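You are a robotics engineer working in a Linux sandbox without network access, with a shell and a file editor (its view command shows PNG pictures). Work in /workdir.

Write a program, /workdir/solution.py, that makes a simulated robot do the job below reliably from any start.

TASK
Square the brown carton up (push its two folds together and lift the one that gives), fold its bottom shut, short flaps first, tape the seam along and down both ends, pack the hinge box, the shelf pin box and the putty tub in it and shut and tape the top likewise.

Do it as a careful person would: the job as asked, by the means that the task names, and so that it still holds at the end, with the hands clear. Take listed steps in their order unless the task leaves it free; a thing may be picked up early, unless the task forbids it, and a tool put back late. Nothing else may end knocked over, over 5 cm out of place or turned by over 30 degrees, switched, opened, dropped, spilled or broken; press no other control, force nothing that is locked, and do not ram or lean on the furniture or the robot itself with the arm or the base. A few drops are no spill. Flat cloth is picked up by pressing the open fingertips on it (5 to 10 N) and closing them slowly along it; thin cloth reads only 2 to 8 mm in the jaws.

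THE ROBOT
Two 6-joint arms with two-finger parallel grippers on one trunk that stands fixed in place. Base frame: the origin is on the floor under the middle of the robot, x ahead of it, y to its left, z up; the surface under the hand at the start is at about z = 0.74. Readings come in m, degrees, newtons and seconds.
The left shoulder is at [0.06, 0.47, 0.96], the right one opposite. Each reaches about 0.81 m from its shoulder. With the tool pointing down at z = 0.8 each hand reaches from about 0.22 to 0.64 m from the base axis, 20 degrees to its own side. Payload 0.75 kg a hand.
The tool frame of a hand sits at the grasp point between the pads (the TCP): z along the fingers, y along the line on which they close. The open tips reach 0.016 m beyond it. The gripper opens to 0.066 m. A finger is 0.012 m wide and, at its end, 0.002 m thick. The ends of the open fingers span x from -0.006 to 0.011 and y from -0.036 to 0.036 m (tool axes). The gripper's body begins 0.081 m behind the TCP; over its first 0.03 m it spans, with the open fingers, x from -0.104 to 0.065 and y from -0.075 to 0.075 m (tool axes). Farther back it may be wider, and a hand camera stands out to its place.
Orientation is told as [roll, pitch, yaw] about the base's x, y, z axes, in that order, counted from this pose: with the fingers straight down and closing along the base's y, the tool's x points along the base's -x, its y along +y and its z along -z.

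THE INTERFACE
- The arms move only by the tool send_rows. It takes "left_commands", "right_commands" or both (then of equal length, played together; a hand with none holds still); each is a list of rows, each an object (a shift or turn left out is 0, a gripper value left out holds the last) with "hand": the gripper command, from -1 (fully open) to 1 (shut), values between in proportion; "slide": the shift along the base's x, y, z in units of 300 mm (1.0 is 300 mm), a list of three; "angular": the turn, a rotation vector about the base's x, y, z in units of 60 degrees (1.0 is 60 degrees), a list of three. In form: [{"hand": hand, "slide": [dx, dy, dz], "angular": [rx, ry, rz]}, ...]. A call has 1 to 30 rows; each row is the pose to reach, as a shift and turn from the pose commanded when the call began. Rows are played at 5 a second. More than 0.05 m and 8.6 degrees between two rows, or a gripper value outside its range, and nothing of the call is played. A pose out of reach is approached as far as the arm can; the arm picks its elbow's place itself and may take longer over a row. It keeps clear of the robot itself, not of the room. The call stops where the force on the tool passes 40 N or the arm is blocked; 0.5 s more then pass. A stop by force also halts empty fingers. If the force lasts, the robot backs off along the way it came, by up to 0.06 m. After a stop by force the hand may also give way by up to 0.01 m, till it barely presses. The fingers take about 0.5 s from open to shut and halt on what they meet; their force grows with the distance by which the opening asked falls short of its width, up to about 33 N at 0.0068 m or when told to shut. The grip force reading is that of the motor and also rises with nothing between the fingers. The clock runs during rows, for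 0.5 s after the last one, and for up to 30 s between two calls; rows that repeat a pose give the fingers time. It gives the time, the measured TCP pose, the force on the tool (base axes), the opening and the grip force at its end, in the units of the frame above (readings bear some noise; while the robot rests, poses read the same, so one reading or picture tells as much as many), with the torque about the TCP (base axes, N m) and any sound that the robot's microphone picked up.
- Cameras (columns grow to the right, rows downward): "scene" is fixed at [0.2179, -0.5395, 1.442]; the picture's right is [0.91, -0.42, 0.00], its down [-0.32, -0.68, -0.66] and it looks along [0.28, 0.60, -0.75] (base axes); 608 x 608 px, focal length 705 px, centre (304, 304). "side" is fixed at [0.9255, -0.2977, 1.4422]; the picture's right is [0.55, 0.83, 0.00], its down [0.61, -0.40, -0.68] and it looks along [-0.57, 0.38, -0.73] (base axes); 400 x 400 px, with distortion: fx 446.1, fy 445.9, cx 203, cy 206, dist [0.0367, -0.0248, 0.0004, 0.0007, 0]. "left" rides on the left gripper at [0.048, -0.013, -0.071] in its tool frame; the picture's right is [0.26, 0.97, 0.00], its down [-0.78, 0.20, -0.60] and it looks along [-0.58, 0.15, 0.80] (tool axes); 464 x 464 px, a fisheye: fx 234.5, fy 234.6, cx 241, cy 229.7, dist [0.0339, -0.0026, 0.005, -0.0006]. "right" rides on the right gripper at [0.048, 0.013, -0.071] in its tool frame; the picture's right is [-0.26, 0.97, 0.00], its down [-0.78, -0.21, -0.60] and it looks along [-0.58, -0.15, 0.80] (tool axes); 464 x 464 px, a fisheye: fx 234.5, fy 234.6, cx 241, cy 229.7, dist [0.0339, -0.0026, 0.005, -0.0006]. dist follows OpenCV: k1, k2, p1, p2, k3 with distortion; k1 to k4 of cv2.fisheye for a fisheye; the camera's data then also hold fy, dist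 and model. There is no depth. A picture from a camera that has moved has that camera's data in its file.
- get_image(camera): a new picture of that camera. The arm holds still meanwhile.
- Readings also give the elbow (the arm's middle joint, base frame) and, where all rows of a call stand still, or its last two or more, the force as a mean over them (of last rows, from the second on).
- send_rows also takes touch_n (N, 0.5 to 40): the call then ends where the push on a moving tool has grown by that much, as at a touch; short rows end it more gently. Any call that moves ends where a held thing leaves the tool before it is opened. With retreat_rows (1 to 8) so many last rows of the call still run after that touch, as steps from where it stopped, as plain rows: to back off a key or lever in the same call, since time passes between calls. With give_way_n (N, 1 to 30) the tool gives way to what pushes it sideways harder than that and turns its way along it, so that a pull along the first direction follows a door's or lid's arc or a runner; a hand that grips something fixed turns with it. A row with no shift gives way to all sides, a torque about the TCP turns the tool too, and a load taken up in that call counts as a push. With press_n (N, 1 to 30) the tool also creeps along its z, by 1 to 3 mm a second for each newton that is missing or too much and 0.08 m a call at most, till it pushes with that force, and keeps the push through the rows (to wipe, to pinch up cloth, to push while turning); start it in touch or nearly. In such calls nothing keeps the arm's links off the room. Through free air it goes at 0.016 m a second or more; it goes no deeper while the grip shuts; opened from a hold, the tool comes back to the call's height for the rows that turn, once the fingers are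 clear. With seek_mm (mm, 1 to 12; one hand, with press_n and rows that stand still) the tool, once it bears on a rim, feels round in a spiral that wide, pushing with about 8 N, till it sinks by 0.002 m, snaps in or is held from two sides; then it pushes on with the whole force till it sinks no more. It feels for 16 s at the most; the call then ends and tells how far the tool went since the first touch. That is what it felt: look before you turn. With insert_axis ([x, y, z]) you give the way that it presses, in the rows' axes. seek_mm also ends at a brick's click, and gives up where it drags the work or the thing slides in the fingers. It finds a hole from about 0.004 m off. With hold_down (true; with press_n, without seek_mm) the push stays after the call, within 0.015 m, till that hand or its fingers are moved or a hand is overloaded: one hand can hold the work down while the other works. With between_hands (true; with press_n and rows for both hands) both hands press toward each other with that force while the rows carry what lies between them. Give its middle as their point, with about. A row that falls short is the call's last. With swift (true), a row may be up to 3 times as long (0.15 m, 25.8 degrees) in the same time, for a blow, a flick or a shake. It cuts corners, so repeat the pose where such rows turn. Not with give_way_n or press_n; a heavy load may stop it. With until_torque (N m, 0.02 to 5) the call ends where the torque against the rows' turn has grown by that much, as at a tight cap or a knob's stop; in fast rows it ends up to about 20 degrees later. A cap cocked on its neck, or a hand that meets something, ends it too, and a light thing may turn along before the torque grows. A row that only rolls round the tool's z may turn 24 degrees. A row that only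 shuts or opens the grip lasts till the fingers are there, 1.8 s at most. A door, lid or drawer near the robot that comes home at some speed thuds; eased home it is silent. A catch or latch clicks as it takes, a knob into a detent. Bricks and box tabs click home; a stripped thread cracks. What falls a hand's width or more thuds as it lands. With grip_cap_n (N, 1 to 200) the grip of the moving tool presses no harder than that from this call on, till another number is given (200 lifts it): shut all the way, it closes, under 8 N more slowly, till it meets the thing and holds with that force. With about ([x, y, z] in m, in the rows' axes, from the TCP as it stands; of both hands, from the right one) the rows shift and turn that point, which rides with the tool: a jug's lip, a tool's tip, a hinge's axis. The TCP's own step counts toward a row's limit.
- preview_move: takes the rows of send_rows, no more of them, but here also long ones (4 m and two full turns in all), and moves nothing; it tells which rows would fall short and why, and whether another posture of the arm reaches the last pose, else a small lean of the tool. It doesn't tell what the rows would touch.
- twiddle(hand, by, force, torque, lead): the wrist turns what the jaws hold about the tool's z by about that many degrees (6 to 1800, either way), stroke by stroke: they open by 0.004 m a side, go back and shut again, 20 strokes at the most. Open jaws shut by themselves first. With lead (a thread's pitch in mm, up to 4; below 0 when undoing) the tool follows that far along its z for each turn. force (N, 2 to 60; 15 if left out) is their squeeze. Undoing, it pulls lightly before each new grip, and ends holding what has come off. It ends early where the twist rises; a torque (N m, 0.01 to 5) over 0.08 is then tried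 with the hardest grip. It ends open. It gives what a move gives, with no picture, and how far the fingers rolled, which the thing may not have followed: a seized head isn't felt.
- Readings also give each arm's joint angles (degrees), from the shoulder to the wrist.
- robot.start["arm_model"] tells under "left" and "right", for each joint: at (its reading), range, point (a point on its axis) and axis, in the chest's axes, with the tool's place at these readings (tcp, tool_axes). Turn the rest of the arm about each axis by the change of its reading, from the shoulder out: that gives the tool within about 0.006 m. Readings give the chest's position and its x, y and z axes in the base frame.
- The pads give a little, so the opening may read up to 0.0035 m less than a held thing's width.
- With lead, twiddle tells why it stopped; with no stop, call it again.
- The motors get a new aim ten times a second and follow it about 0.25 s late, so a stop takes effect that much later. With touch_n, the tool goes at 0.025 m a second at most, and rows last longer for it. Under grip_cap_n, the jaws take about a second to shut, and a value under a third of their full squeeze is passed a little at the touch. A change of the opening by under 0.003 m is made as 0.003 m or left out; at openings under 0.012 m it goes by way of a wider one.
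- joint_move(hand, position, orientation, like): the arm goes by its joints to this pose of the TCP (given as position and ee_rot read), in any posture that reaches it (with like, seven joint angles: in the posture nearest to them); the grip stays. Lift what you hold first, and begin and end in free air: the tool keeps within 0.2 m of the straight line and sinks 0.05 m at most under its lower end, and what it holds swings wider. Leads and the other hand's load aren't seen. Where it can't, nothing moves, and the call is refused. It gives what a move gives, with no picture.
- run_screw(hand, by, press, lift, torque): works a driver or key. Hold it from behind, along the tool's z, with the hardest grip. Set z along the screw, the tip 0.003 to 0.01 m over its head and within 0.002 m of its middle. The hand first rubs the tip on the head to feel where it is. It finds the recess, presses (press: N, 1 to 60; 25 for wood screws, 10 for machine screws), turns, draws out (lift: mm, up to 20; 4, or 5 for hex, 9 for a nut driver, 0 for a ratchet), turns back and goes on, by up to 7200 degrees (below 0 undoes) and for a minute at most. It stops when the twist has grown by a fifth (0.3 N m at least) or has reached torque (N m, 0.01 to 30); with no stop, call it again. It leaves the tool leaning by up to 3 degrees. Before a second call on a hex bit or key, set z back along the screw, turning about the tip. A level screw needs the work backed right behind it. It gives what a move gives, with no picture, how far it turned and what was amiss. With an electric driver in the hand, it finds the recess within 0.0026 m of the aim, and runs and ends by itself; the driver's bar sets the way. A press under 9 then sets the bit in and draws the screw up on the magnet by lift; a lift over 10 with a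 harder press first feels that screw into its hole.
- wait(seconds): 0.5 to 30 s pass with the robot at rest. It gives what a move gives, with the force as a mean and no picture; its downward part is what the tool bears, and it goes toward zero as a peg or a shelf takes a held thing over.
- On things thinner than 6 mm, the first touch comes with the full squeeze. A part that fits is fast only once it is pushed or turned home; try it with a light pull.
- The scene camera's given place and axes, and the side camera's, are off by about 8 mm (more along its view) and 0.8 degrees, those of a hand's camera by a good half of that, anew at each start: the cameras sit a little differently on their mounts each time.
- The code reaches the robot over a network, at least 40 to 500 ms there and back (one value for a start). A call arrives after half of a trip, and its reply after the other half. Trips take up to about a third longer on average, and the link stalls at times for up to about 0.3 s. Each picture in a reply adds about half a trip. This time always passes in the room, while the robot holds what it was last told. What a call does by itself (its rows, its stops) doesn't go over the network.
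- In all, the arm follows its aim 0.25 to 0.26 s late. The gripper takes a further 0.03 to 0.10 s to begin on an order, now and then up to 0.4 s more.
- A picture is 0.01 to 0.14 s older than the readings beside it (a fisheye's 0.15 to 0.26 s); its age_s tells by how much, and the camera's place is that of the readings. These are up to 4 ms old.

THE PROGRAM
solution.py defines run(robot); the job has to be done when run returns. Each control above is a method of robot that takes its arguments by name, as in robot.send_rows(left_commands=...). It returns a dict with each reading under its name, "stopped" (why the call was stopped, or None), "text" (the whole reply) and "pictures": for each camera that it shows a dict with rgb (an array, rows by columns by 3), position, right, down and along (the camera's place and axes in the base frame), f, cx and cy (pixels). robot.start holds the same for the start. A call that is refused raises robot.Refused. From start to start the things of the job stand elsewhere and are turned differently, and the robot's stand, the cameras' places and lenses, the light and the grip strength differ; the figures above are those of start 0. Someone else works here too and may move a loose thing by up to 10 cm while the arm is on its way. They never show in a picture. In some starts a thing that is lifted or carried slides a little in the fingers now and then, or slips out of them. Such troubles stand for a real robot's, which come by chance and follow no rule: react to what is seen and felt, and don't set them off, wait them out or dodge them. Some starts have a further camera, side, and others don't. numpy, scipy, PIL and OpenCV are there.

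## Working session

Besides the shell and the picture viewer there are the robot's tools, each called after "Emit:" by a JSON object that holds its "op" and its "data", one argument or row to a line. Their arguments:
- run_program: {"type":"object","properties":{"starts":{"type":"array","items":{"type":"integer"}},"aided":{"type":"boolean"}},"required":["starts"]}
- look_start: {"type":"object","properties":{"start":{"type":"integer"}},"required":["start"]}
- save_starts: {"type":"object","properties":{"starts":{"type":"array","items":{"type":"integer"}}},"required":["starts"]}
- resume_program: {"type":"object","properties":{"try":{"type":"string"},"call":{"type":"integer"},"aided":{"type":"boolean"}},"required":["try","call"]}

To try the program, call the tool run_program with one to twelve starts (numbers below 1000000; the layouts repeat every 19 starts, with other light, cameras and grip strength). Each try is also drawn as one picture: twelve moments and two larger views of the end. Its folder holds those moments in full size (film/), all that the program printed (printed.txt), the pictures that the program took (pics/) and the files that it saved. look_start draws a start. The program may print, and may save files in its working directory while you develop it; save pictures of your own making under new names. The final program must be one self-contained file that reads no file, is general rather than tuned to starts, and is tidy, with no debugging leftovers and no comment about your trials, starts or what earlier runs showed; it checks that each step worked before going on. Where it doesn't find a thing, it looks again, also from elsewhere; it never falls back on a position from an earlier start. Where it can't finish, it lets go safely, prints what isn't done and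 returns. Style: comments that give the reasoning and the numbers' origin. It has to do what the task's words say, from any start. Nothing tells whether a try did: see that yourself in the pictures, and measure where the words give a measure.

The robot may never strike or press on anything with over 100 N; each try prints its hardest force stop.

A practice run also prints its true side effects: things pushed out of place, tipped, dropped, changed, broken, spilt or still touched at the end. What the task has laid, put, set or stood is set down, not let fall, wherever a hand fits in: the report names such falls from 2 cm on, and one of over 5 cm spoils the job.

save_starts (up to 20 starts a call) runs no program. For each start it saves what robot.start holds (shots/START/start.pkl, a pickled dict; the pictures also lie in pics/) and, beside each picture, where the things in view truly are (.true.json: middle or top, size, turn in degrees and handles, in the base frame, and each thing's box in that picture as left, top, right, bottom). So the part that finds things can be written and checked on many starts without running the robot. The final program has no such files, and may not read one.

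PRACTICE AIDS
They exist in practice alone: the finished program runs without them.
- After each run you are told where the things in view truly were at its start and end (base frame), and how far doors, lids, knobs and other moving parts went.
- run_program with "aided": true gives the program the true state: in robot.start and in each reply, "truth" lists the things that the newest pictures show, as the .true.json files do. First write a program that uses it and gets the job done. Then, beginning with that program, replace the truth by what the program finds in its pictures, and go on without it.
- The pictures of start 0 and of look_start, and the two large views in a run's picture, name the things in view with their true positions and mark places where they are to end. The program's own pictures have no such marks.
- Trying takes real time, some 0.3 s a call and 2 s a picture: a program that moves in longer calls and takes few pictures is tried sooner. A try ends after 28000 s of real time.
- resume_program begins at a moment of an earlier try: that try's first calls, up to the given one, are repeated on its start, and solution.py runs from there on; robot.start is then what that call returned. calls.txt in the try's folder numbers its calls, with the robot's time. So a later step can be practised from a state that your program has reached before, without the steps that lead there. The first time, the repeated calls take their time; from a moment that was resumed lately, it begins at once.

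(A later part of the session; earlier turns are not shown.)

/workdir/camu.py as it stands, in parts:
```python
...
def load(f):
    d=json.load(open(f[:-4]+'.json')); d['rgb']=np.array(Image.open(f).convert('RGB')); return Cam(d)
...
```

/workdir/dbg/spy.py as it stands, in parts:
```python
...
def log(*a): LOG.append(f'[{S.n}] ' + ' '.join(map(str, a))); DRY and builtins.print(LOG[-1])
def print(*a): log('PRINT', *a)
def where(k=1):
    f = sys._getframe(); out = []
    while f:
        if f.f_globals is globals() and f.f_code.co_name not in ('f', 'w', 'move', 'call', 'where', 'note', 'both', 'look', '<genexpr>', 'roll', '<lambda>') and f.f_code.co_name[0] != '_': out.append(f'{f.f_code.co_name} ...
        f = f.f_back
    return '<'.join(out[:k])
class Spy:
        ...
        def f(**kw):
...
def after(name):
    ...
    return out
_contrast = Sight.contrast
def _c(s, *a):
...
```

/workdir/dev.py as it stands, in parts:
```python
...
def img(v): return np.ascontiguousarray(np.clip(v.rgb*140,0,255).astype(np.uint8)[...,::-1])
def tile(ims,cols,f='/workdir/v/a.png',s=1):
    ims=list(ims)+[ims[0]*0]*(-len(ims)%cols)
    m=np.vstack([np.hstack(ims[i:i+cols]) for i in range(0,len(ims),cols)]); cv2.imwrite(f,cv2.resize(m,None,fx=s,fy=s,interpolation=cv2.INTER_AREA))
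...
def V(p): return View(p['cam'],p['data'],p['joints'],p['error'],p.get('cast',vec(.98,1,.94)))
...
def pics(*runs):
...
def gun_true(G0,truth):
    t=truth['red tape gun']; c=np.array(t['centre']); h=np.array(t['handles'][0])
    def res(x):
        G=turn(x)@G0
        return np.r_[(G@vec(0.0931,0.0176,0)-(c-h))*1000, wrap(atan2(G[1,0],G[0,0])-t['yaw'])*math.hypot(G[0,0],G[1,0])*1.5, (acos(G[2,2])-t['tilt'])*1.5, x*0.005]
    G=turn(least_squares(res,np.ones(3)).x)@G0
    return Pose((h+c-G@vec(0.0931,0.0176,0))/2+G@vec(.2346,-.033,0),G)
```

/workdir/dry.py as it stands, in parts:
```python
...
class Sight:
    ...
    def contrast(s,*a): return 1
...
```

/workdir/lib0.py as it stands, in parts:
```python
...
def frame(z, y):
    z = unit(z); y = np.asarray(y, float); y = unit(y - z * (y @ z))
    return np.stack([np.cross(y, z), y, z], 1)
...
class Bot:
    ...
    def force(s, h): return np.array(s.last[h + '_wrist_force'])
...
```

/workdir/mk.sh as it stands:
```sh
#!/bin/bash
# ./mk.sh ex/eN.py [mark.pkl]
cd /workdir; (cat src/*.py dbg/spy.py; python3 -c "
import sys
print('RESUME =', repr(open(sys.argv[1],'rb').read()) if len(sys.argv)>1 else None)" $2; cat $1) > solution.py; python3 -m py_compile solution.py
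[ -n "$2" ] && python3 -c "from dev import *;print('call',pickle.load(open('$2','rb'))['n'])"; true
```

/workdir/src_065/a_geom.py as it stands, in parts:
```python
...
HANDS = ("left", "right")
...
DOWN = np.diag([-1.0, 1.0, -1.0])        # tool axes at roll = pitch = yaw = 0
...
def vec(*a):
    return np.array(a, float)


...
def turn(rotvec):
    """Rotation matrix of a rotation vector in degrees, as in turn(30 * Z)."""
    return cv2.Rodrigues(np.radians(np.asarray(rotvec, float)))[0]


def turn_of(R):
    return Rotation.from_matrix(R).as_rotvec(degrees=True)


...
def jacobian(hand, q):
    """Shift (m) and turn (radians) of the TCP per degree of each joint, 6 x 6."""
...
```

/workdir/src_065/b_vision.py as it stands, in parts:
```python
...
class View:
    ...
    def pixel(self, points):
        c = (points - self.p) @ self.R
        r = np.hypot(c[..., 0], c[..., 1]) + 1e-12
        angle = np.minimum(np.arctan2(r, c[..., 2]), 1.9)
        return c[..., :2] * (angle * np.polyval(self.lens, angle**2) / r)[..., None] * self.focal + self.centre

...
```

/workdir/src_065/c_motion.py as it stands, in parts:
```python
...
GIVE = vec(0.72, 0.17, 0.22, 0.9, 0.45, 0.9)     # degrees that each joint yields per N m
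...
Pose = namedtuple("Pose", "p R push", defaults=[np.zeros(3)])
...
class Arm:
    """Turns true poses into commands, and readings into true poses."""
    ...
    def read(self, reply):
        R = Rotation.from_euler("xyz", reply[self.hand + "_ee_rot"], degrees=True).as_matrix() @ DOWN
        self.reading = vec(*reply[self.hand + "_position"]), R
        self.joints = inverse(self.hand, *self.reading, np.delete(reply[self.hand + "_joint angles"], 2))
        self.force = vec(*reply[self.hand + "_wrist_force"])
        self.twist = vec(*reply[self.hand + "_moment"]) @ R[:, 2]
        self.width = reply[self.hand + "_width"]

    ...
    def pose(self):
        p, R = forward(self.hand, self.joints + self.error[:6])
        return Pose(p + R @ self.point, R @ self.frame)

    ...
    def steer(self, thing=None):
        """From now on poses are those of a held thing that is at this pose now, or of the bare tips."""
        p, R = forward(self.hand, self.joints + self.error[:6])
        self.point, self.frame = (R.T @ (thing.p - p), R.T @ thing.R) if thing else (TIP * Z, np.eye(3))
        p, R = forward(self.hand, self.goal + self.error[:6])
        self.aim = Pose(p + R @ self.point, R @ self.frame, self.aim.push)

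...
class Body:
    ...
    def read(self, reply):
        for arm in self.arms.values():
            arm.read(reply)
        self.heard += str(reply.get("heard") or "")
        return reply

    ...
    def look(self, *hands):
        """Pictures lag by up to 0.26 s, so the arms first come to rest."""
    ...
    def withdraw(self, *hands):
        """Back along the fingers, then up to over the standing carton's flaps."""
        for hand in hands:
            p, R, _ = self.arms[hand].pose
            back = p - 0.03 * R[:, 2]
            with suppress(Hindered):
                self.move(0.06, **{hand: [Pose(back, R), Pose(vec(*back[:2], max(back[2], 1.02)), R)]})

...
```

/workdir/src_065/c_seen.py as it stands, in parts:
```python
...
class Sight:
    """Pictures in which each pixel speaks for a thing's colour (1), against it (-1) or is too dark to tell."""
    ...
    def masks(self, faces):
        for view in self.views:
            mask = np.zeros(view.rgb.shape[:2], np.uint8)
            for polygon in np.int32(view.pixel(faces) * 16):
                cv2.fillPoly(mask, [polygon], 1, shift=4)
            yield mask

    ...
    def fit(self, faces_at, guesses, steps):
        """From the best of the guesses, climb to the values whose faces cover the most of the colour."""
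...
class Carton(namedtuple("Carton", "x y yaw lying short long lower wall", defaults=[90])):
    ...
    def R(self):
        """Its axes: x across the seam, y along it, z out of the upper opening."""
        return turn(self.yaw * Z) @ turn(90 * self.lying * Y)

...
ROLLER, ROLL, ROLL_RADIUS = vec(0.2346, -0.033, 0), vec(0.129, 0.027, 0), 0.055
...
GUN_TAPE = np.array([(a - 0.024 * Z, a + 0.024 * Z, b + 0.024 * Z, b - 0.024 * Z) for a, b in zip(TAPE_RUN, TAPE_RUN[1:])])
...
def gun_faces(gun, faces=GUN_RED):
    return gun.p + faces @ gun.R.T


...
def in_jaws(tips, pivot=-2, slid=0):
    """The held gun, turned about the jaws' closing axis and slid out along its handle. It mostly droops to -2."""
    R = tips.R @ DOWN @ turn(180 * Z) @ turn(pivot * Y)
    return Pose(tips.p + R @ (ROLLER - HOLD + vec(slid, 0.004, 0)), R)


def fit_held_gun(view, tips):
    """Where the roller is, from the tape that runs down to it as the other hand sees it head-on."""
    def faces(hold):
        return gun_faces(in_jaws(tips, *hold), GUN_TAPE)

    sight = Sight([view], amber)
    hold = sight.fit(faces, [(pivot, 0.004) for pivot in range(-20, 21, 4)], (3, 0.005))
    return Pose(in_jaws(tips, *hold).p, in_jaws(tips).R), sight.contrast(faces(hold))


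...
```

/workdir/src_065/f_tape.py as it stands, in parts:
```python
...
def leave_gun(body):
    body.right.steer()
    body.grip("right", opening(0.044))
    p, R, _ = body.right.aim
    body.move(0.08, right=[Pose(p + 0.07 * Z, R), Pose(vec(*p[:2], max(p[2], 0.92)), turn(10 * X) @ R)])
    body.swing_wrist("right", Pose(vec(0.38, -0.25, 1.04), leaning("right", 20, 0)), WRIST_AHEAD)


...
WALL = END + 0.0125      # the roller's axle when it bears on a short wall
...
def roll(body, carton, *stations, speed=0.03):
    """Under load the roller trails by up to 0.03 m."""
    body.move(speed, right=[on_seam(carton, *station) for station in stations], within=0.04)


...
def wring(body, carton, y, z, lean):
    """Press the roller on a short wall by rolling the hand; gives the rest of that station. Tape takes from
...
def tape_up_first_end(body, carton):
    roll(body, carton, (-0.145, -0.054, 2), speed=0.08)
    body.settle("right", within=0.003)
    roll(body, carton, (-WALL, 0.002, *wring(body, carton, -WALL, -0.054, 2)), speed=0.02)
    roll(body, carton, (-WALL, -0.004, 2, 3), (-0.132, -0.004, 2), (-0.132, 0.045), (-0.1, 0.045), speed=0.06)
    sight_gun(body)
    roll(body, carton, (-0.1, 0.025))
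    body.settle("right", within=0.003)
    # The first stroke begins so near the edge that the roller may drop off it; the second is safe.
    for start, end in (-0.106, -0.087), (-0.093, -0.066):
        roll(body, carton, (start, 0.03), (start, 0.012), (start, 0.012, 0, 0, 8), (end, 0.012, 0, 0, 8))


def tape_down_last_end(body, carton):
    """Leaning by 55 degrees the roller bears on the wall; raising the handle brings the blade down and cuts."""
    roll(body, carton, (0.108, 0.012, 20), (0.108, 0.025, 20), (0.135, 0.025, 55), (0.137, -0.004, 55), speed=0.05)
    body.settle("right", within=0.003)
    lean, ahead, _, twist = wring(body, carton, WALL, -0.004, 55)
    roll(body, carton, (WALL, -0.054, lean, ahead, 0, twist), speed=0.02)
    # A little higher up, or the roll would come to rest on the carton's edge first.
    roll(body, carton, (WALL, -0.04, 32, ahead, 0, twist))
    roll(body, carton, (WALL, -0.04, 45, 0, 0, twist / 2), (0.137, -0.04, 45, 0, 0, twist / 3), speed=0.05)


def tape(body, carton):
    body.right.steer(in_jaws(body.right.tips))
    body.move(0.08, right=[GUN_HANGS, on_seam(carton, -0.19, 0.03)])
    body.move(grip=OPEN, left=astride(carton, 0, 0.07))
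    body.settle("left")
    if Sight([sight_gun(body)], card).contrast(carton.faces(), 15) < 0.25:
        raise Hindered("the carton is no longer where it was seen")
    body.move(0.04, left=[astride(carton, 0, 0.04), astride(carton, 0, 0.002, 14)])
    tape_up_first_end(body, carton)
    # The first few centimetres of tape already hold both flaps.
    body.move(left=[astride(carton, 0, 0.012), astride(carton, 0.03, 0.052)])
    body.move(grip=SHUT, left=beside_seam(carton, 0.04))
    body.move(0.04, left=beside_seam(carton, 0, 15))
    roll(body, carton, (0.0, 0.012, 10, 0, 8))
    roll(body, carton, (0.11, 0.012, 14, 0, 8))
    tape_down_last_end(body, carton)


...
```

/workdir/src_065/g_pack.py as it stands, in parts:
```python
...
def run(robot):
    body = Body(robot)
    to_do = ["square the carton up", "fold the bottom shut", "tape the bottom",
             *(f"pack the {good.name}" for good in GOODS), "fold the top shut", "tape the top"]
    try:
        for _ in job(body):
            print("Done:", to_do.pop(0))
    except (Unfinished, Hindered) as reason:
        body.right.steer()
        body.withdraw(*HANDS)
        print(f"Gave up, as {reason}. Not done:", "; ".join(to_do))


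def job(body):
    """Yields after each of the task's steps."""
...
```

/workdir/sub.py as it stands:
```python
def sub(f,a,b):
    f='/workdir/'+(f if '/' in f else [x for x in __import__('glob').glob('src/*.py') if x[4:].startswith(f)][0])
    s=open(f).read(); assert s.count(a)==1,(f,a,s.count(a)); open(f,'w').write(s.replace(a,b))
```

View /workdir/runs/065_start13/film.png

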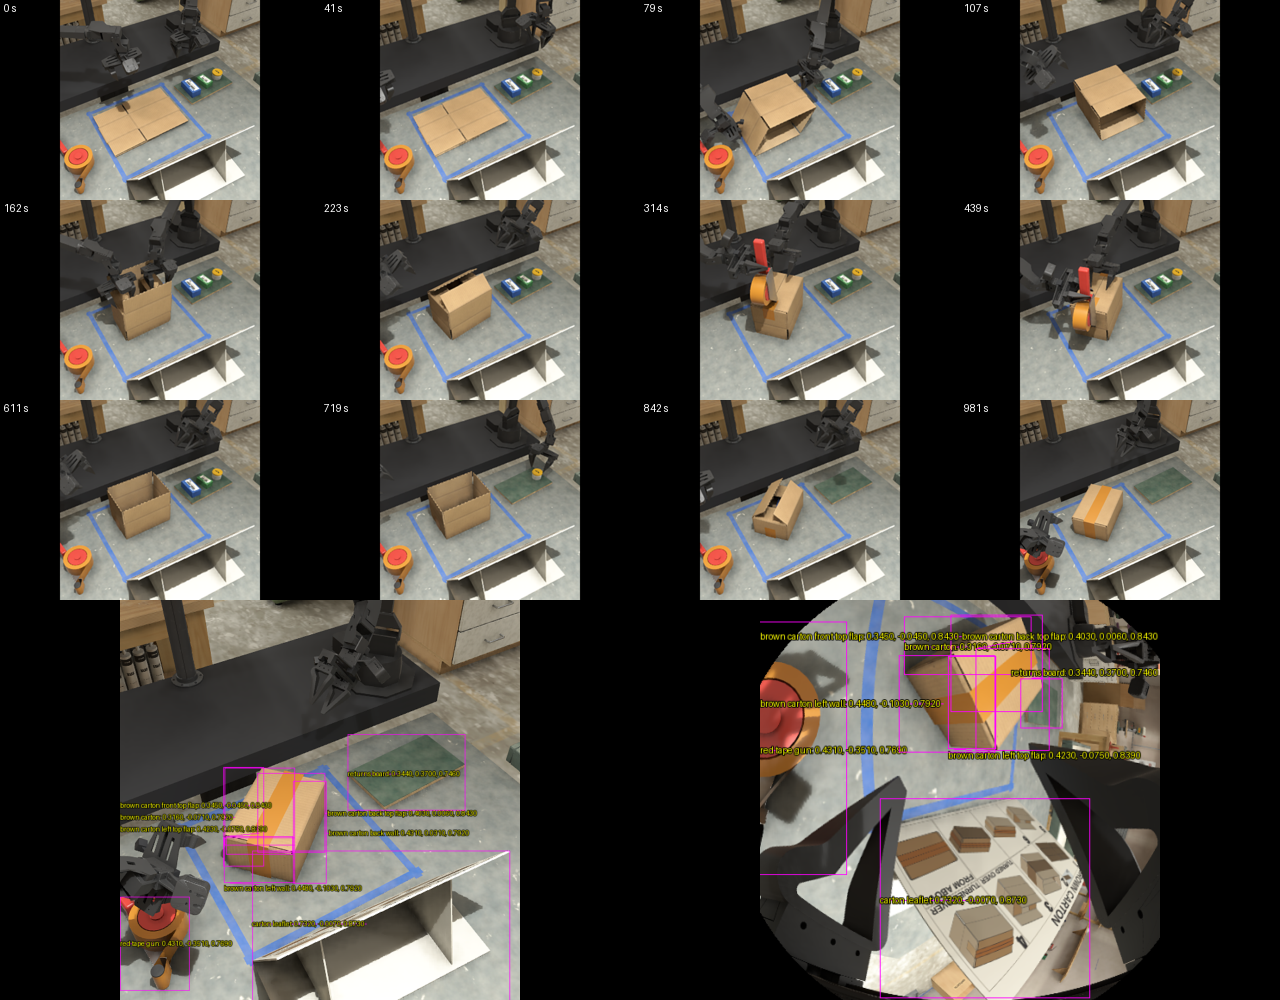

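```bash
cd /workdir && grep -h "gun moved" runs/065*/log.txt | awk '{$1="";print}' | sort | cut -c1-90; cat dev.py t26.py
```

```text
 tape:5 gun moved (-1 0 18) q0.36 err(1 1 -10)
 tape:5 gun moved (-1 0 18) q0.38 err(0 1 0)
 tape:5 gun moved (-2 0 13) q0.33 err(-3 -0 3)
 tape:5 gun moved (-2 0 13) q0.56 err(-2 4 7)
 tape:5 gun moved (-4 -0 12) q0.39 err(-3 -1 -0)
 tape:5 gun moved (-4 -0 16) q0.40 err(-2 2 3)
 tape:5 gun moved (-5 -0 15) q0.45 err(-2 3 1)
 tape:5 gun moved (1 0 18) q0.38 err(1 1 -3)
 tape:5 gun moved (2 -0 14) q0.48 err(-0 3 3)
 tape_up_first_end:5 gun moved (18 -0 -23) q0.31 err(11 1 -0)
 tape_up_first_end:5 gun moved (18 0 -23) q0.37 err(10 1 -4)
 tape_up_first_end:5 gun moved (19 0 -17) q0.43 err(8 3 5)
 tape_up_first_end:5 gun moved (20 -0 -26) q0.54 err(6 -1 3)
 tape_up_first_end:5 gun moved (20 0 -15) q0.48 err(11 4 6)
 tape_up_first_end:5 gun moved (20 0 -23) q0.37 err(12 1 -6)
 tape_up_first_end:5 gun moved (21 -0 -14) q0.49 err(7 -1 6)
 tape_up_first_end:5 gun moved (22 -0 -12) q0.55 err(11 3 3)
 tape_up_first_end:5 gun moved (22 -0 -22) q0.56 err(9 4 3)
import glob,pickle,sys,time
for f in sorted(glob.glob('/workdir/src/*.py')): exec(compile(open(f).read(),f,'exec'))
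import builtins
for _k, _v in list(globals().items()):
    if isinstance(_v, type) and _v.__module__ == __name__: _v.__module__ = 'builtins'; setattr(builtins, _k, _v)
np.set_printoptions(precision=2,suppress=True,linewidth=170)
def rpy2R(rpy): return Rotation.from_euler('xyz', rpy, degrees=True).as_matrix() @ DOWN
def img(v): return np.ascontiguousarray(np.clip(v.rgb*140,0,255).astype(np.uint8)[...,::-1])
def tile(ims,cols,f='/workdir/v/a.png',s=1):
    ims=list(ims)+[ims[0]*0]*(-len(ims)%cols)
    m=np.vstack([np.hstack(ims[i:i+cols]) for i in range(0,len(ims),cols)]); cv2.imwrite(f,cv2.resize(m,None,fx=s,fy=s,interpolation=cv2.INTER_AREA))
def path_q(hand, poses, q0=None):
    q = vec(40,0,90,0,80,30) if q0 is None else q0; out=[]; far=0
    P=[poses[0]]
    for a,b in zip(poses,poses[1:]): P+=between(a,b,max(1,int(max(np.linalg.norm(turn_of(b.R@a.R.T))/2,np.linalg.norm(a.p-b.p)/.01))))
    for p in P:
        q=inverse(hand,p.p-TIP*p.R[:,2],p.R,q); out.append(q); far=max(far,np.linalg.norm(forward(hand,q)[0]-(p.p-TIP*p.R[:,2])))
    return np.array(out),far
def show_q(tag,hand,poses,q0=None):
    Q,far=path_q(hand,poses,q0)
    print(tag,hand[0],'start',Q[0].round(),'end',Q[-1].round(),'margin',np.minimum(Q-JOINT_MIN,JOINT_MAX-Q).min(0).round(),'min|q6|',np.abs(Q[:,4]).min().round(),'step',np.abs(np.diff(Q,axis=0)).max().round(),'FAR' if far>1e-4 else '')
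    return Q[-1]
def V(p): return View(p['cam'],p['data'],p['joints'],p['error'],p.get('cast',vec(.98,1,.94)))
def over(v,faces,vote=None,crop=True):
    m=next(Sight.masks(type('s',(),{'views':[v]}),faces)); i=img(v) if vote is None else cv2.cvtColor(np.uint8(127+127*vote),cv2.COLOR_GRAY2BGR)
    i[m>cv2.erode(m,np.ones((3,3)))]=(255,0,255) if vote is not None else (0,255,0)
    return cv2.resize(i[0:260,100:360] if crop else i,(400,400),interpolation=cv2.INTER_AREA if not crop else cv2.INTER_LINEAR)
def pics(*runs):
    out=[]
    for D in [D for r in runs for D in sorted(glob.glob(f'runs/{r}'+'*'*('_' not in r)))]:
        if not glob.glob(D+'/pics.pkl'): continue
        P=pickle.load(open(D+'/pics.pkl','rb')); F=sorted([f for f in glob.glob(D+'/pics/*.png') if '/000_' not in f],key=lambda f:int(f.split('/')[-1].split('_')[0]))
        for i,p in enumerate(P):
            if 'rgb' not in p['data']: p['data']['rgb']=cv2.imread(F[i-len(P)])[...,::-1]
            out.append((D[5:],p))
    return out
def gun_true(G0,truth):
    t=truth['red tape gun']; c=np.array(t['centre']); h=np.array(t['handles'][0])
    def res(x):
        G=turn(x)@G0
        return np.r_[(G@vec(0.0931,0.0176,0)-(c-h))*1000, wrap(atan2(G[1,0],G[0,0])-t['yaw'])*math.hypot(G[0,0],G[1,0])*1.5, (acos(G[2,2])-t['tilt'])*1.5, x*0.005]
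    G=turn(least_squares(res,np.ones(3)).x)@G0
    return Pose((h+c-G@vec(0.0931,0.0176,0))/2+G@vec(.2346,-.033,0),G)
from dev import *
def amber(rgb):
    r, g, b = np.moveaxis(rgb, 2, 0)
    return ((r - b) / (r + b + 0.02) - TH) / 0.08
def in_jaws(tips, pivot=-2, slid=0):
    R = tips.R @ DOWN @ turn(180 * Z) @ turn(pivot * Y)
    return Pose(tips.p + R @ (ROLLER - HOLD + slid * X), R)
def model(w=.024):
    rim = np.r_[disc(ROLL, ROLL_RADIUS), disc(ROLLER, .0125)][::2] - ROLLER
    return np.array([(a - w * Z, a + w * Z, b + w * Z, b - w * Z) for a, b in zip(rim, rim[1:])])
G=model(); faces=lambda g: g.p+G@g.R.T
P=[(D,p) for D,p in pics('054','055','056','057','058','062','063','064') if p['cam']=='left' and np.linalg.norm(p['poses']['right'].R[:,0]+Z)<.3 and p['poses']['right'].p[2]>p['poses']['left'].p[2]-.06 and np.linalg.norm(p['poses']['right'].p-p['poses']['left'].p)<.25]
C={}
for TH in .45,.55,.5:
  ims=[]; print(TH)
  for D,p in P:
    if D not in C: C[D]=pickle.load(open(f'runs/{D}/calls.pkl','rb'))
    c=[c for c in C[D] if c['n']<p['n']][-1]; a=Arm('right'); a.__dict__.update(c['arms']['right']); a.read(c['rep']); tips=a.tips
    v=V(p); s=Sight([v],amber); x=s.fit(lambda x: faces(in_jaws(tips,*x)),[(pv,0) for pv in range(-20,21,4)],(3,.005)); g=in_jaws(tips,*x); T=gun_true(g.R,p['truth'])
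    print(D[1:3]+'/'+D[9:],(T.R.T@(g.p-T.p)*1000).round().astype(int)[::2],f'{s.contrast(faces(g)):.2f}',end='; ')
    ims+=[over(v,faces(g),s.votes[0],crop=False)[150:400,100:260]]
  print()
tile(ims[-24:],8)
```

```bash
cd /workdir && cat > t27.py <<'E'
from dev import *
def held(*runs):
    C={}
    for D,p in pics(*runs):
        if not p['tag'].startswith('sight_gun'): continue
        if D not in C: C[D]=pickle.load(open(f'runs/{D}/calls.pkl','rb'))
        c=[c for c in C[D] if c['n']<p['n']][-1]; a=Arm('right'); a.__dict__.update(c['arms']['right']); a.read(c['rep'])
        yield D,p,a.tips
if __name__=='__main__':
    ims=[]
    for D,p,tips in held('065'):
        v=V(p); s=Sight([v],amber); f=lambda h: gun_faces(in_jaws(tips,*h),GUN_TAPE)
        x=s.fit(f,[(pv,.004) for pv in range(-20,21,4)],(3,.005)); g=in_jaws(tips,*x); T=gun_true(g.R,p['truth']); H=tips.R@DOWN@turn(180*Z)
        print(D,p['n'],x*(1,1000),(T.R.T@(g.p-T.p)*1000).round(), 'true rot',turn_of(H.T@T.R).round(),(T.R.T@(tips.p-T.p)+ROLLER)*1000)
        if 'first' in p['tag'] and len(ims)<4:
            i=img(v)
            for faces,col in ((f(x),(0,255,0)),(gun_faces(T,GUN_TAPE),(255,0,0))):
                m=next(s.masks(faces)); i[m>cv2.erode(m,np.ones((3,3)))]=col
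            u,w=np.int32(v.pixel(T.p[None])[0]); 
            crop=lambda i: cv2.resize(cv2.getRectSubPix(i,(130,130),(float(u),float(w+30))),(300,300))
            ims.append(np.vstack([crop(i),crop(cv2.cvtColor(np.uint8(127+127*s.votes[0]),cv2.COLOR_GRAY2BGR))]))
    tile(ims,4)
E
python3 t27.py
```

```text
065_start10 158 [-5.78 -1.66] [-3. -1. -0.] true rot [-8. -5. -0.] [ 42.2   -0.4  -21.52]
065_start10 170 [-1.48 17.51] [ 6. -1.  7.] true rot [ 4. -1.  1.] [ 32.63  -3.22 -19.54]
065_start10 370 [-5.88 -0.25] [-3. -1.  3.] true rot [-5. -4.  0.] [ 41.02  -1.49 -20.9 ]
065_start10 384 [ 1.65 16.93] [ 6. -1.  4.] true rot [2. 2. 1.] [ 32.47  -2.22 -21.04]
065_start13 151 [-7.43  2.06] [ 0.  2. -9.] true rot [-9. -5. -0.] [ 42.44   3.09 -35.9 ]
065_start13 163 [-0.78 18.87] [13.  1. -5.] true rot [0. 1. 1.] [ 37.86  -0.69 -33.78]
065_start13 224 [-7.44  4.24] [ 1.  1. -2.] true rot [-4. -3. -0.] [ 42.18   0.03 -35.74]
065_start13 235 [-0.65 18.59] [11.  1.  0.] true rot [4. 2. 1.] [ 37.44  -2.89 -34.47]
065_start13 448 [-7.36  2.12] [0. 1. 0.] true rot [-1. -3.  0.] [ 43.12  -1.44 -34.54]
065_start13 460 [-0.7  16.73] [11.  1. -4.] true rot [2. 1. 1.] [ 38.06  -1.72 -33.68]
065_start8 157 [-6.05  3.68] [-0.  3.  3.] true rot [-5. -5. -0.] [ 39.92   1.21 -21.32]
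065_start8 169 [-2.46 23.39] [11.  3.  3.] true rot [-1. -2.  1.] [ 31.     1.38 -21.01]
065_start8 370 [-6.01 -0.28] [-2.  4.  7.] true rot [ 1. -5. -0.] [ 42.28  -0.71 -19.9 ]
065_start8 383 [ 0.42 19.26] [9. 4. 3.] true rot [0. 1. 0.] [ 33.06   0.39 -21.09]
065_start9 153 [-6.65 -2.62] [-2.  3.  1.] true rot [-10.  -4.   0.] [ 45.38   6.16 -22.11]
065_start9 164 [-2.19 15.36] [11.  4.  6.] true rot [ 2. -1.  1.] [ 39.39   3.28 -22.55]
065_start9 367 [-6.8  -1.75] [-2.  2.  3.] true rot [-8. -4.  1.] [ 44.25   4.48 -22.44]
065_start9 377 [-1.58 14.29] [8. 2. 6.] true rot [-0.  0.  2.] [ 38.63   4.4  -22.79]
```

View /workdir/v/a.png

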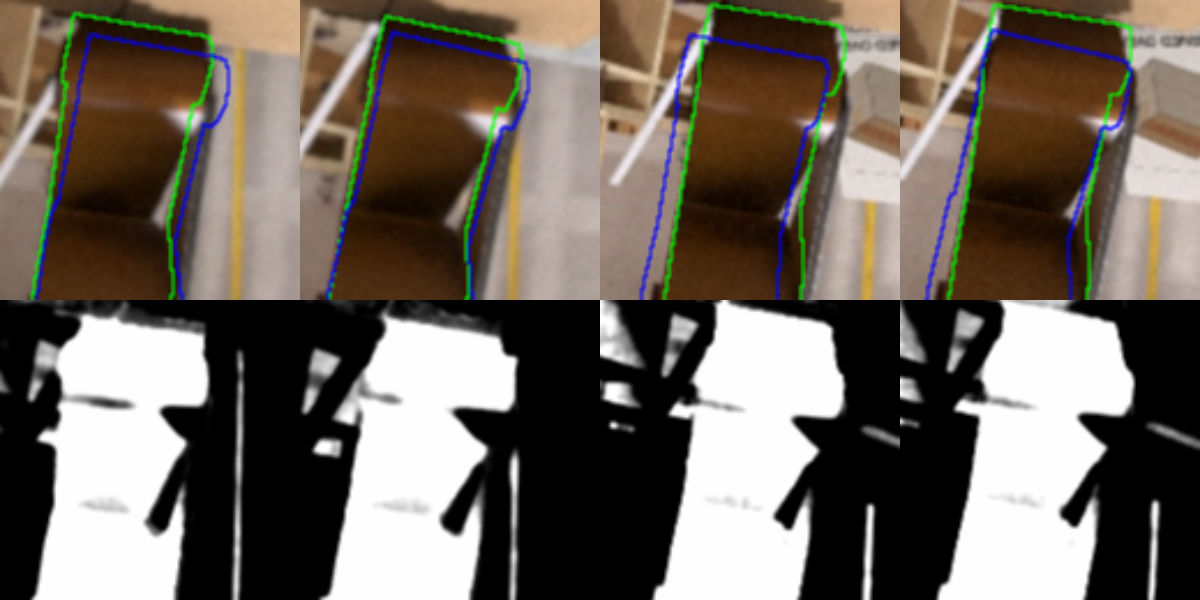

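```bash
cd /workdir && python3 - <<'E'
import re,glob,collections
T=collections.OrderedDict()
for f in sorted(glob.glob('runs/065*/log.txt')):
    last=None
    for l in open(f):
        m=re.match(r'\[\d+\]\s+roll (\(.*?\)) \((.*?)\) (-?\d+) slip \((.*?)\)',l)
        if m:
            k=m[1]; v=f"{m[2].split()[2]}/{m[4].split()[2]}"
            if k==last: T.setdefault(k+'w',[]); T[k+'w']=T[k+'w'][:len(T[k])-1]+[v]
            else: T.setdefault(k,[]).append(v)
            last=k
for k,v in T.items(): print(k.ljust(12),*[x.rjust(8) for x in v])
E
grep "roll (1[01]\|roll (0 \|roll (-66" runs/065_start13/log.txt | cut -c1-140 | head -6
```

```text
(-145 -54)     -58/-3   -58/-2    -55/1    -52/2    -56/1   -56/-0   -57/-2   -59/-3   -58/-3
(-126 -54)     -66/-4   -62/-3    -59/1    -58/2    -58/1   -62/-2   -63/-3   -65/-3   -63/-3
(-126 -54)w   -72/-32  -68/-31  -62/-20  -62/-19  -63/-20  -67/-24  -69/-29  -68/-19  -69/-19
(-126 2)      -16/-32  -14/-32  -10/-21   -9/-19   -9/-20  -12/-24  -13/-30  -13/-19  -13/-19
(-100 45)      21/-15   22/-15    30/-8    30/-7    29/-8   27/-10   24/-14   26/-10   25/-11
(-100 25)        24/6     25/6    31/12    31/11    29/10    29/11     28/9    27/10     27/8
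(-87 12)         11/6     12/6    11/12    11/11    12/10    11/11    12/10    11/10     11/8
(-66 12)         11/7     12/6    11/12    11/11    11/10    11/11    11/10    11/11     11/8
(0 12)           11/7     11/6    11/12    11/10    11/10    11/10     11/9    11/10     12/8
(110 12)          7/7     12/7     5/12     3/10     5/10     1/10      4/8      2/8     11/7
(137 -4)       -12/-0    -11/1     -7/6     -8/5    -11/3   -12/-0   -14/-1    -10/2    -11/2
(126 -4)       -24/-7   -24/-8     -8/4    -11/3    -14/2   -20/-4   -23/-4    -17/1   -17/-1
(126 -4)w     -19/-67  -18/-59   -9/-48   -6/-45  -12/-47  -18/-66  -17/-66  -10/-44  -12/-40
(126 -54)     -59/-68  -62/-60  -49/-49     9/-8  -51/-50  -57/-66  -58/-66  -45/-44  -54/-43
(126 -40)     -59/-48  -56/-41  -51/-32     12/4  -53/-34  -58/-47  -59/-48  -49/-29  -56/-28
(137 -40)     -69/-41  -67/-38  -61/-33     5/11  -63/-34  -67/-39  -66/-41  -59/-30  -60/-29
(-170 75)       71/-2    69/-1     80/8    84/12     78/5     74/3    69/-3     80/9     80/6
[169]   roll (-66 12) (-6 -67 11) 0 slip (-5 1 12) jaw(2 1 1)(37 -2 -34) M-8 head2 tilt1 rip
[173]   roll (0 12) (-7 3 11) 10 slip (-6 4 12) jaw(2 0 0)(37 -1 -33) M-5 head3 tilt0 rip
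[174]   roll (110 12) (-9 120 5) 13 slip (-6 5 12) jaw(-0 0 0)(38 -0 -32) M-12 head5 tilt-1 snap, rip
[240]   roll (-66 12) (-0 -63 11) 0 slip (-2 2 11) jaw(3 2 0)(37 -2 -34) M-8 head0 tilt2 rip
[244]   roll (0 12) (-3 8 11) 10 slip (-5 4 10) jaw(1 1 0)(37 -1 -34) M-1 head3 tilt1 rip
[245]   roll (110 12) (-5 124 3) 13 slip (-5 6 10) jaw(0 1 0)(37 -0 -33) M-12 head4 tilt-0 rip, rip, rip
```

```bash
cd /workdir && cat > t28.py <<'E'
from dev import *
for D in sorted(glob.glob('runs/'+sys.argv[1]+'*')):
    C=pickle.load(open(D+'/calls.pkl','rb')); out=[]
    for c in C:
        if c['where'].split('<')[0] in ('tape:13','tape:14','tape_up_first_end:7'):
            a=Arm('right'); a.__dict__.update(c['arms']['right']); a.read(c['rep'])
            if c['where'].startswith('tape:'):
                J=jacobian('right',a.goal); r=a.aim.R@a.frame.T@a.point; w=np.r_[Z,np.cross(r,Z)]; dq=GIVE*np.degrees(w@J); d=J@dq; d=d[:3]+np.cross(d[3:],r)
                out.append(f"{c['where'][5:7]} F{a.force[2]:.0f} e{(a.pose.p-a.aim.p)[2]*1000:.0f}"+(f" c{d[2]*1000:.2f}" if len(out)<2 else ''))
    print(D[5:],' | '.join(out))
E
python3 t28.py 065; python3 t28.py 064
```

```text
065_start10 13 F1 e-7 c1.99 | 14 F-3 e-12 c2.01 | 13 F3 e-7 | 14 F2 e-7
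065_start13 13 F-1 e-13 c2.02 | 14 F-4 e-19 c2.06 | 13 F-0 e-11 | 14 F-4 e-19 | 13 F0 e-10 | 14 F-3 e-17
065_start8 13 F-0 e-11 c1.97 | 14 F-4 e-20 c2.00 | 13 F1 e-9 | 14 F-3 e-15
065_start9 13 F-0 e-11 c1.99 | 14 F-5 e-19 c2.02 | 13 F2 e-8 | 14 F1 e-7
064_start13 13 F4 e-2 c1.99 | 14 F-3 e-15 c2.02 | 13 F4 e-1 | 14 F-4 e-11
064_start4 13 F7 e1 c1.99 | 14 F6 e1 c2.02 | 13 F6 e2 | 14 F7 e2 | 13 F6 e1 | 14 F-3 e-13
064_start8 13 F6 e1 c2.00 | 14 F7 e1 c2.00
064_start9 13 F4 e-4 c1.99 | 14 F-3 e-15 c2.00 | 13 F4 e-4 | 14 F-4 e-17 | 13 F4 e-4 | 14 F-4 e-16
```

```bash
cd /workdir && grep -n "MOVED\|pick_up\|PRINT" runs/064_start9/log.txt | cut -c1-150 | tail -14; grep -h MOVED runs/06[45]*/log.txt runs/05[34]*/log.txt | cut -c1-120; grep -h "roll (1[01][0-9] 12)" runs/064*/log.txt | cut -c1-60; cat runs/064_start9/calls.txt | sed -n 283,300p | cut -c1-100
```

```text
8:[72] PRINT Done: square the carton up
14:[131] PRINT Done: fold the bottom shut
100:[358] PRINT Done: tape the bottom
105:[398] pick_up:3 hinge box (530 400 788) q0.87 err(6 -5 0)
108:[413] PRINT Done: pack the hinge box
110:[420] pick_up:3 shelf pin box (440 390 782) q0.74 err(5 -3 0)
113:[439] PRINT Done: pack the shelf pin box
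115:[446] pick_up:3 putty tub (356 377 792) q0.87 err(6 -4 0)
116:[447] MOVED putty tub (350 381 772) (442 395 772) t 0 pick_up:6<pack:5
117:[451] PRINT Backing off: the jaws missed the putty tub
121:[460] PRINT Done: pack the putty tub
125:[493] PRINT Done: fold the top shut
135:[590] PRINT Gave up, as the carton does not go where the hands need it. Not done: tape the top
[226] MOVED red tape gun (302 -219 789) (300 -239 787) t 90 shove:9<shift:15
[233] MOVED red tape gun (300 -239 787) (294 -238 786) t 90 carry:3<tip_over:15
[235] MOVED red tape gun (294 -238 786) (289 -236 788) t 90 carry:6<tip_over:15
[237] MOVED red tape gun (289 -236 788) (294 -235 787) t 90 carry:8<tip_over:15
[242] MOVED red tape gun (294 -235 787) (332 -241 793) t 90 carry:3<tip_over:15
[244] MOVED red tape gun (332 -241 793) (331 -246 789) t 90 withdraw:6<attempt:7
[249] MOVED red tape gun (331 -246 789) (341 -246 798) t 91 carry:3<tip_over:15
[252] MOVED red tape gun (341 -246 798) (340 -239 789) t 90 withdraw:6<attempt:7
[257] MOVED red tape gun (340 -239 789) (344 -235 792) t 95 carry:3<tip_over:15
[258] MOVED red tape gun (344 -235 792) (342 -237 789) t 90 withdraw:6<attempt:7
[447] MOVED putty tub (350 381 772) (442 395 772) t 0 pick_up:6<pack:5
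[273] MOVED red tape gun (227 121 1102) (481 -205 1128) t 88 lift_off:7<seal:10
[48] MOVED hinge box (352 356 770) (350 361 770) t 0 reach_folds:12<push_open:5
[55] MOVED returns board (431 386 746) (431 401 746) t 0 push_open:7<square_up:5
[55] MOVED hinge box (350 361 770) (348 379 770) t 0 push_open:7<square_up:5
[55] MOVED shelf pin box (436 388 767) (435 401 767) t 0 push_open:7<square_up:5
[55] MOVED putty tub (515 419 772) (517 425 772) t 0 push_open:7<square_up:5
[57] MOVED returns board (431 401 746) (429 407 746) t 0 push_open:12<square_up:5
[57] MOVED hinge box (348 379 770) (346 389 770) t 0 push_open:12<square_up:5
[57] MOVED shelf pin box (435 401 767) (434 407 767) t 0 push_open:12<square_up:5
[72] MOVED hinge box (346 389 770) (352 386 770) t 0 reach_folds:7<push_open:5
[83] MOVED hinge box (352 386 770) (359 383 769) t 0 reach_folds:7<push_open:5
[94] MOVED hinge box (359 383 769) (366 380 770) t 0 reach_folds:7<push_open:5
[105] MOVED hinge box (366 380 770) (374 377 770) t 0 reach_folds:7<push_open:5
[237] MOVED red tape gun (418 -167 767) (419 -162 767) t 176 overlook:1<find_carton:3
[242] MOVED red tape gun (419 -162 767) (422 -157 767) t 176 pause:1<inspect_tape:4
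[260] MOVED red tape gun (422 -157 767) (418 -159 767) t 176 carry:6<drag:2
[269] MOVED red tape gun (418 -159 767) (416 -187 769) t 180 shove:8<shift:12
[177]   roll (115 12) (-21 124 -0) 13 slip (-21 2 3) jaw(-0 
[247]   roll (115 12) (-10 122 1) 13 slip (-13 -0 1) jaw(-2 
[178]   roll (115 12) (2 109 11) 15 slip (-3 0 -2) jaw(1 -3 
[407]   roll (115 12) (-10 107 12) 16 slip (-15 -2 -1) jaw(1
[476]   roll (115 12) (-9 128 -2) 12 slip (-5 2 -1) jaw(-1 -
[179]   roll (115 12) (1 107 11) 15 slip (-2 1 -2) jaw(-0 -3
[179]   roll (115 12) (-15 127 -1) 13 slip (-10 7 3) jaw(1 -
[258]   roll (115 12) (-23 126 -2) 13 slip (-19 5 4) jaw(-1 
[329]   roll (115 12) (-12 127 -2) 13 slip (-8 4 3) jaw(-0 -
283 549.3 s get_image
284 552.5 s send_rows
285 553.6 s wait
286 553.8 s get_image
287 554.0 s get_image
288 556.9 s send_rows
289 558.1 s wait
290 558.2 s get_image
291 562.9 s joint_move
292 564.3 s send_rows
293 565.5 s wait
294 565.6 s get_image
295 567.2 s send_rows
296 569.3 s send_rows
297 570.1 s send_rows
298 571.2 s send_rows
299 577.9 s send_rows
300 580.5 s send_rows
```

```bash
cd /workdir && python3 - <<'E'
from sub import sub
sub('c_s','''    hold = sight.fit(faces, [(pivot, 0.004) for pivot in range(-20, 21, 4)], (3, 0.005))
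    return Pose(in_jaws(tips, *hold).p, in_jaws(tips).R), sight.contrast(faces(hold))
''','''    pivot, slid = sight.fit(faces, [(pivot, 0.004) for pivot in range(-20, 21, 4)], (3, 0.005))
    # One stroke draws the handle out by about 8 mm; what looks like more is the tape's loose end.
    return Pose(in_jaws(tips, pivot, min(slid, 0.008)).p, in_jaws(tips).R), sight.contrast(faces((pivot, slid)))
''')
sub('f_','''        roll(body, carton, (start, 0.03), (start, 0.012), (start, 0.012, 0, 0, 8), (end, 0.012, 0, 0, 8))
''','''        roll(body, carton, (start, 0.03), (start, 0.012), (start, 0.012, 0, 0, 7), (end, 0.012, 0, 0, 7))
    # As it bears on the flaps, the roller's height is known better than by sight.
    p, R, _ = body.right.pose
    body.right.steer(Pose(vec(*p[:2], body.right.aim.p[2]), R))
''')
sub('f_','''    roll(body, carton, (0.0, 0.012, 10, 0, 8))
    roll(body, carton, (0.11, 0.012, 14, 0, 8))
''','''    roll(body, carton, (-0.062, 0.012, 0, 0, 7), (0, 0.012, 10, 0, 7))
    roll(body, carton, (0.114, 0.012, 14, 0, 7))
''')
sub('f_','''(0.137, -0.004, 55), speed=0.05)''','''(0.137, -0.002, 55), speed=0.05)''')
sub('f_','''wring(body, carton, WALL, -0.004, 55)''','''wring(body, carton, WALL, -0.002, 55)''')
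sub('g_','''        body.right.steer()
        body.withdraw(*HANDS)
        print(f"Gave up, as {reason}. Not done:", "; ".join(to_do))
''','''        print(f"Gave up, as {reason}. Not done:", "; ".join(to_do))
    body.right.steer()
    body.withdraw(*HANDS)
''')
s=open('dbg/spy.py').read()
s=s.replace("_contrast = Sight.contrast","""@after('holds')
def _(out, b, g):
    if where().startswith('pick_up'): b.look('left')
@after('holds_gun')
def _(out, b):
    if where().startswith('take_gun'): b.look('right')
_contrast = Sight.contrast""")
open('dbg/spy.py','w').write(s)
E
cat > lg2.py <<'E'
"""python3 lg2.py RUN : only anomalies"""
import sys,re,glob
for D in sorted(glob.glob('runs/'+sys.argv[1]+'*')):
    out=[]; L=open(D+'/log.txt').read().splitlines(); n={}
    for l in L:
        q=re.search(r' q(-?[\d.]+)',l); e=re.search(r'err\(([^)]*)\)',l); e=[abs(float(x)) for x in e[1].split()] if e else [0,0,0]
        k=l.split()[1].split(':')[0]; n[k]=n.get(k,0)+1
        if k=='roll' or 'Done:' in l or 'BARE []' in l or 'Backing off: stopped' in l: continue
        if k=='packed' and not re.search(r'\)t[1-9]',l): continue
        if k=='check' and float(l.split()[-1])>(.35 if 'tape' in l else .52): continue
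        if 'gun moved' in l and float(q[1])>.2 and max(e)<9: continue
        if q and float(q[1])>.52 and max(e[:2])<13 and (e[2]<4 or 'find_good' in l): continue
        out.append(l[:125])
    print('==',D[5:],L[-1][:70],*[f'{k}×{n.get(k,0)}' for k,v in dict(square_up=2,shift=4,tip_over=3,fold_shut=6,seal=2,pick_up=3).items() if n.get(k,0)!=v])
    for l in out[:int((sys.argv[2:]+[12])[0])]: print('  ',l)
E
python3 lg2.py 065; ./mk.sh ex/none.py; python3 dry.py | tail -3
```

```text
== 065_start10 [422] PRINT Done: tape the top
   [22] flat (377 -44) -0 lying s0 l0 w2 err(-3 1 -0) (1 0 0 -2 -1 2) (1 0 -0 -2 1 1)
== 065_start13 [499] PRINT Done: tape the top shift×5 seal×3
   [22] flat (387 -90) 1 lying s0 l0 w2 err(7 5 1) (-2 -0 -0 3 0 2) (-1 -0 -0 4 -3 2)
   [151]     tape:5 gun moved (-1 0 18) q0.36 err(1 1 -10)
   [163]     tape_up_first_end:5 gun moved (20 0 -23) q0.37 err(12 1 -6)
   [204] BARE [7, 8, 9, 10, 11, 12]
   [235]     tape_up_first_end:5 gun moved (18 -0 -23) q0.31 err(11 1 -0)
   [460]     tape_up_first_end:5 gun moved (18 0 -23) q0.37 err(10 1 -4)
== 065_start8 [419] PRINT Done: tape the top
   [22] flat (378 -45) -0 lying s0 l0 w2 err(-2 0 -0) (1 -0 0 -3 -0 -5) (1 -0 0 -3 -0 1)
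   [25] find_gun:3 (498 -379) -11 q0.22 err(-28 -15 0)
   [136] find_gun:3 (500 -376) -10 q0.23 err(-26 -12 0)
   [352] find_gun:3 (321 -425) -46 q0.11 err(-215 -58 0)
== 065_start9 [416] PRINT Done: tape the top
   [22] flat (380 -46) -1 lying s0 l0 w2 err(0 -1 -1) (2 0 -0 -3 -2 2) (-0 0 0 0 0 -1)
   [164]     tape_up_first_end:5 gun moved (20 0 -15) q0.48 err(11 4 6)
Done: tape the top
<251> withdraw:6<run:10 R elbow 34, Rbracket/placard 11
time 701 calls 251
```

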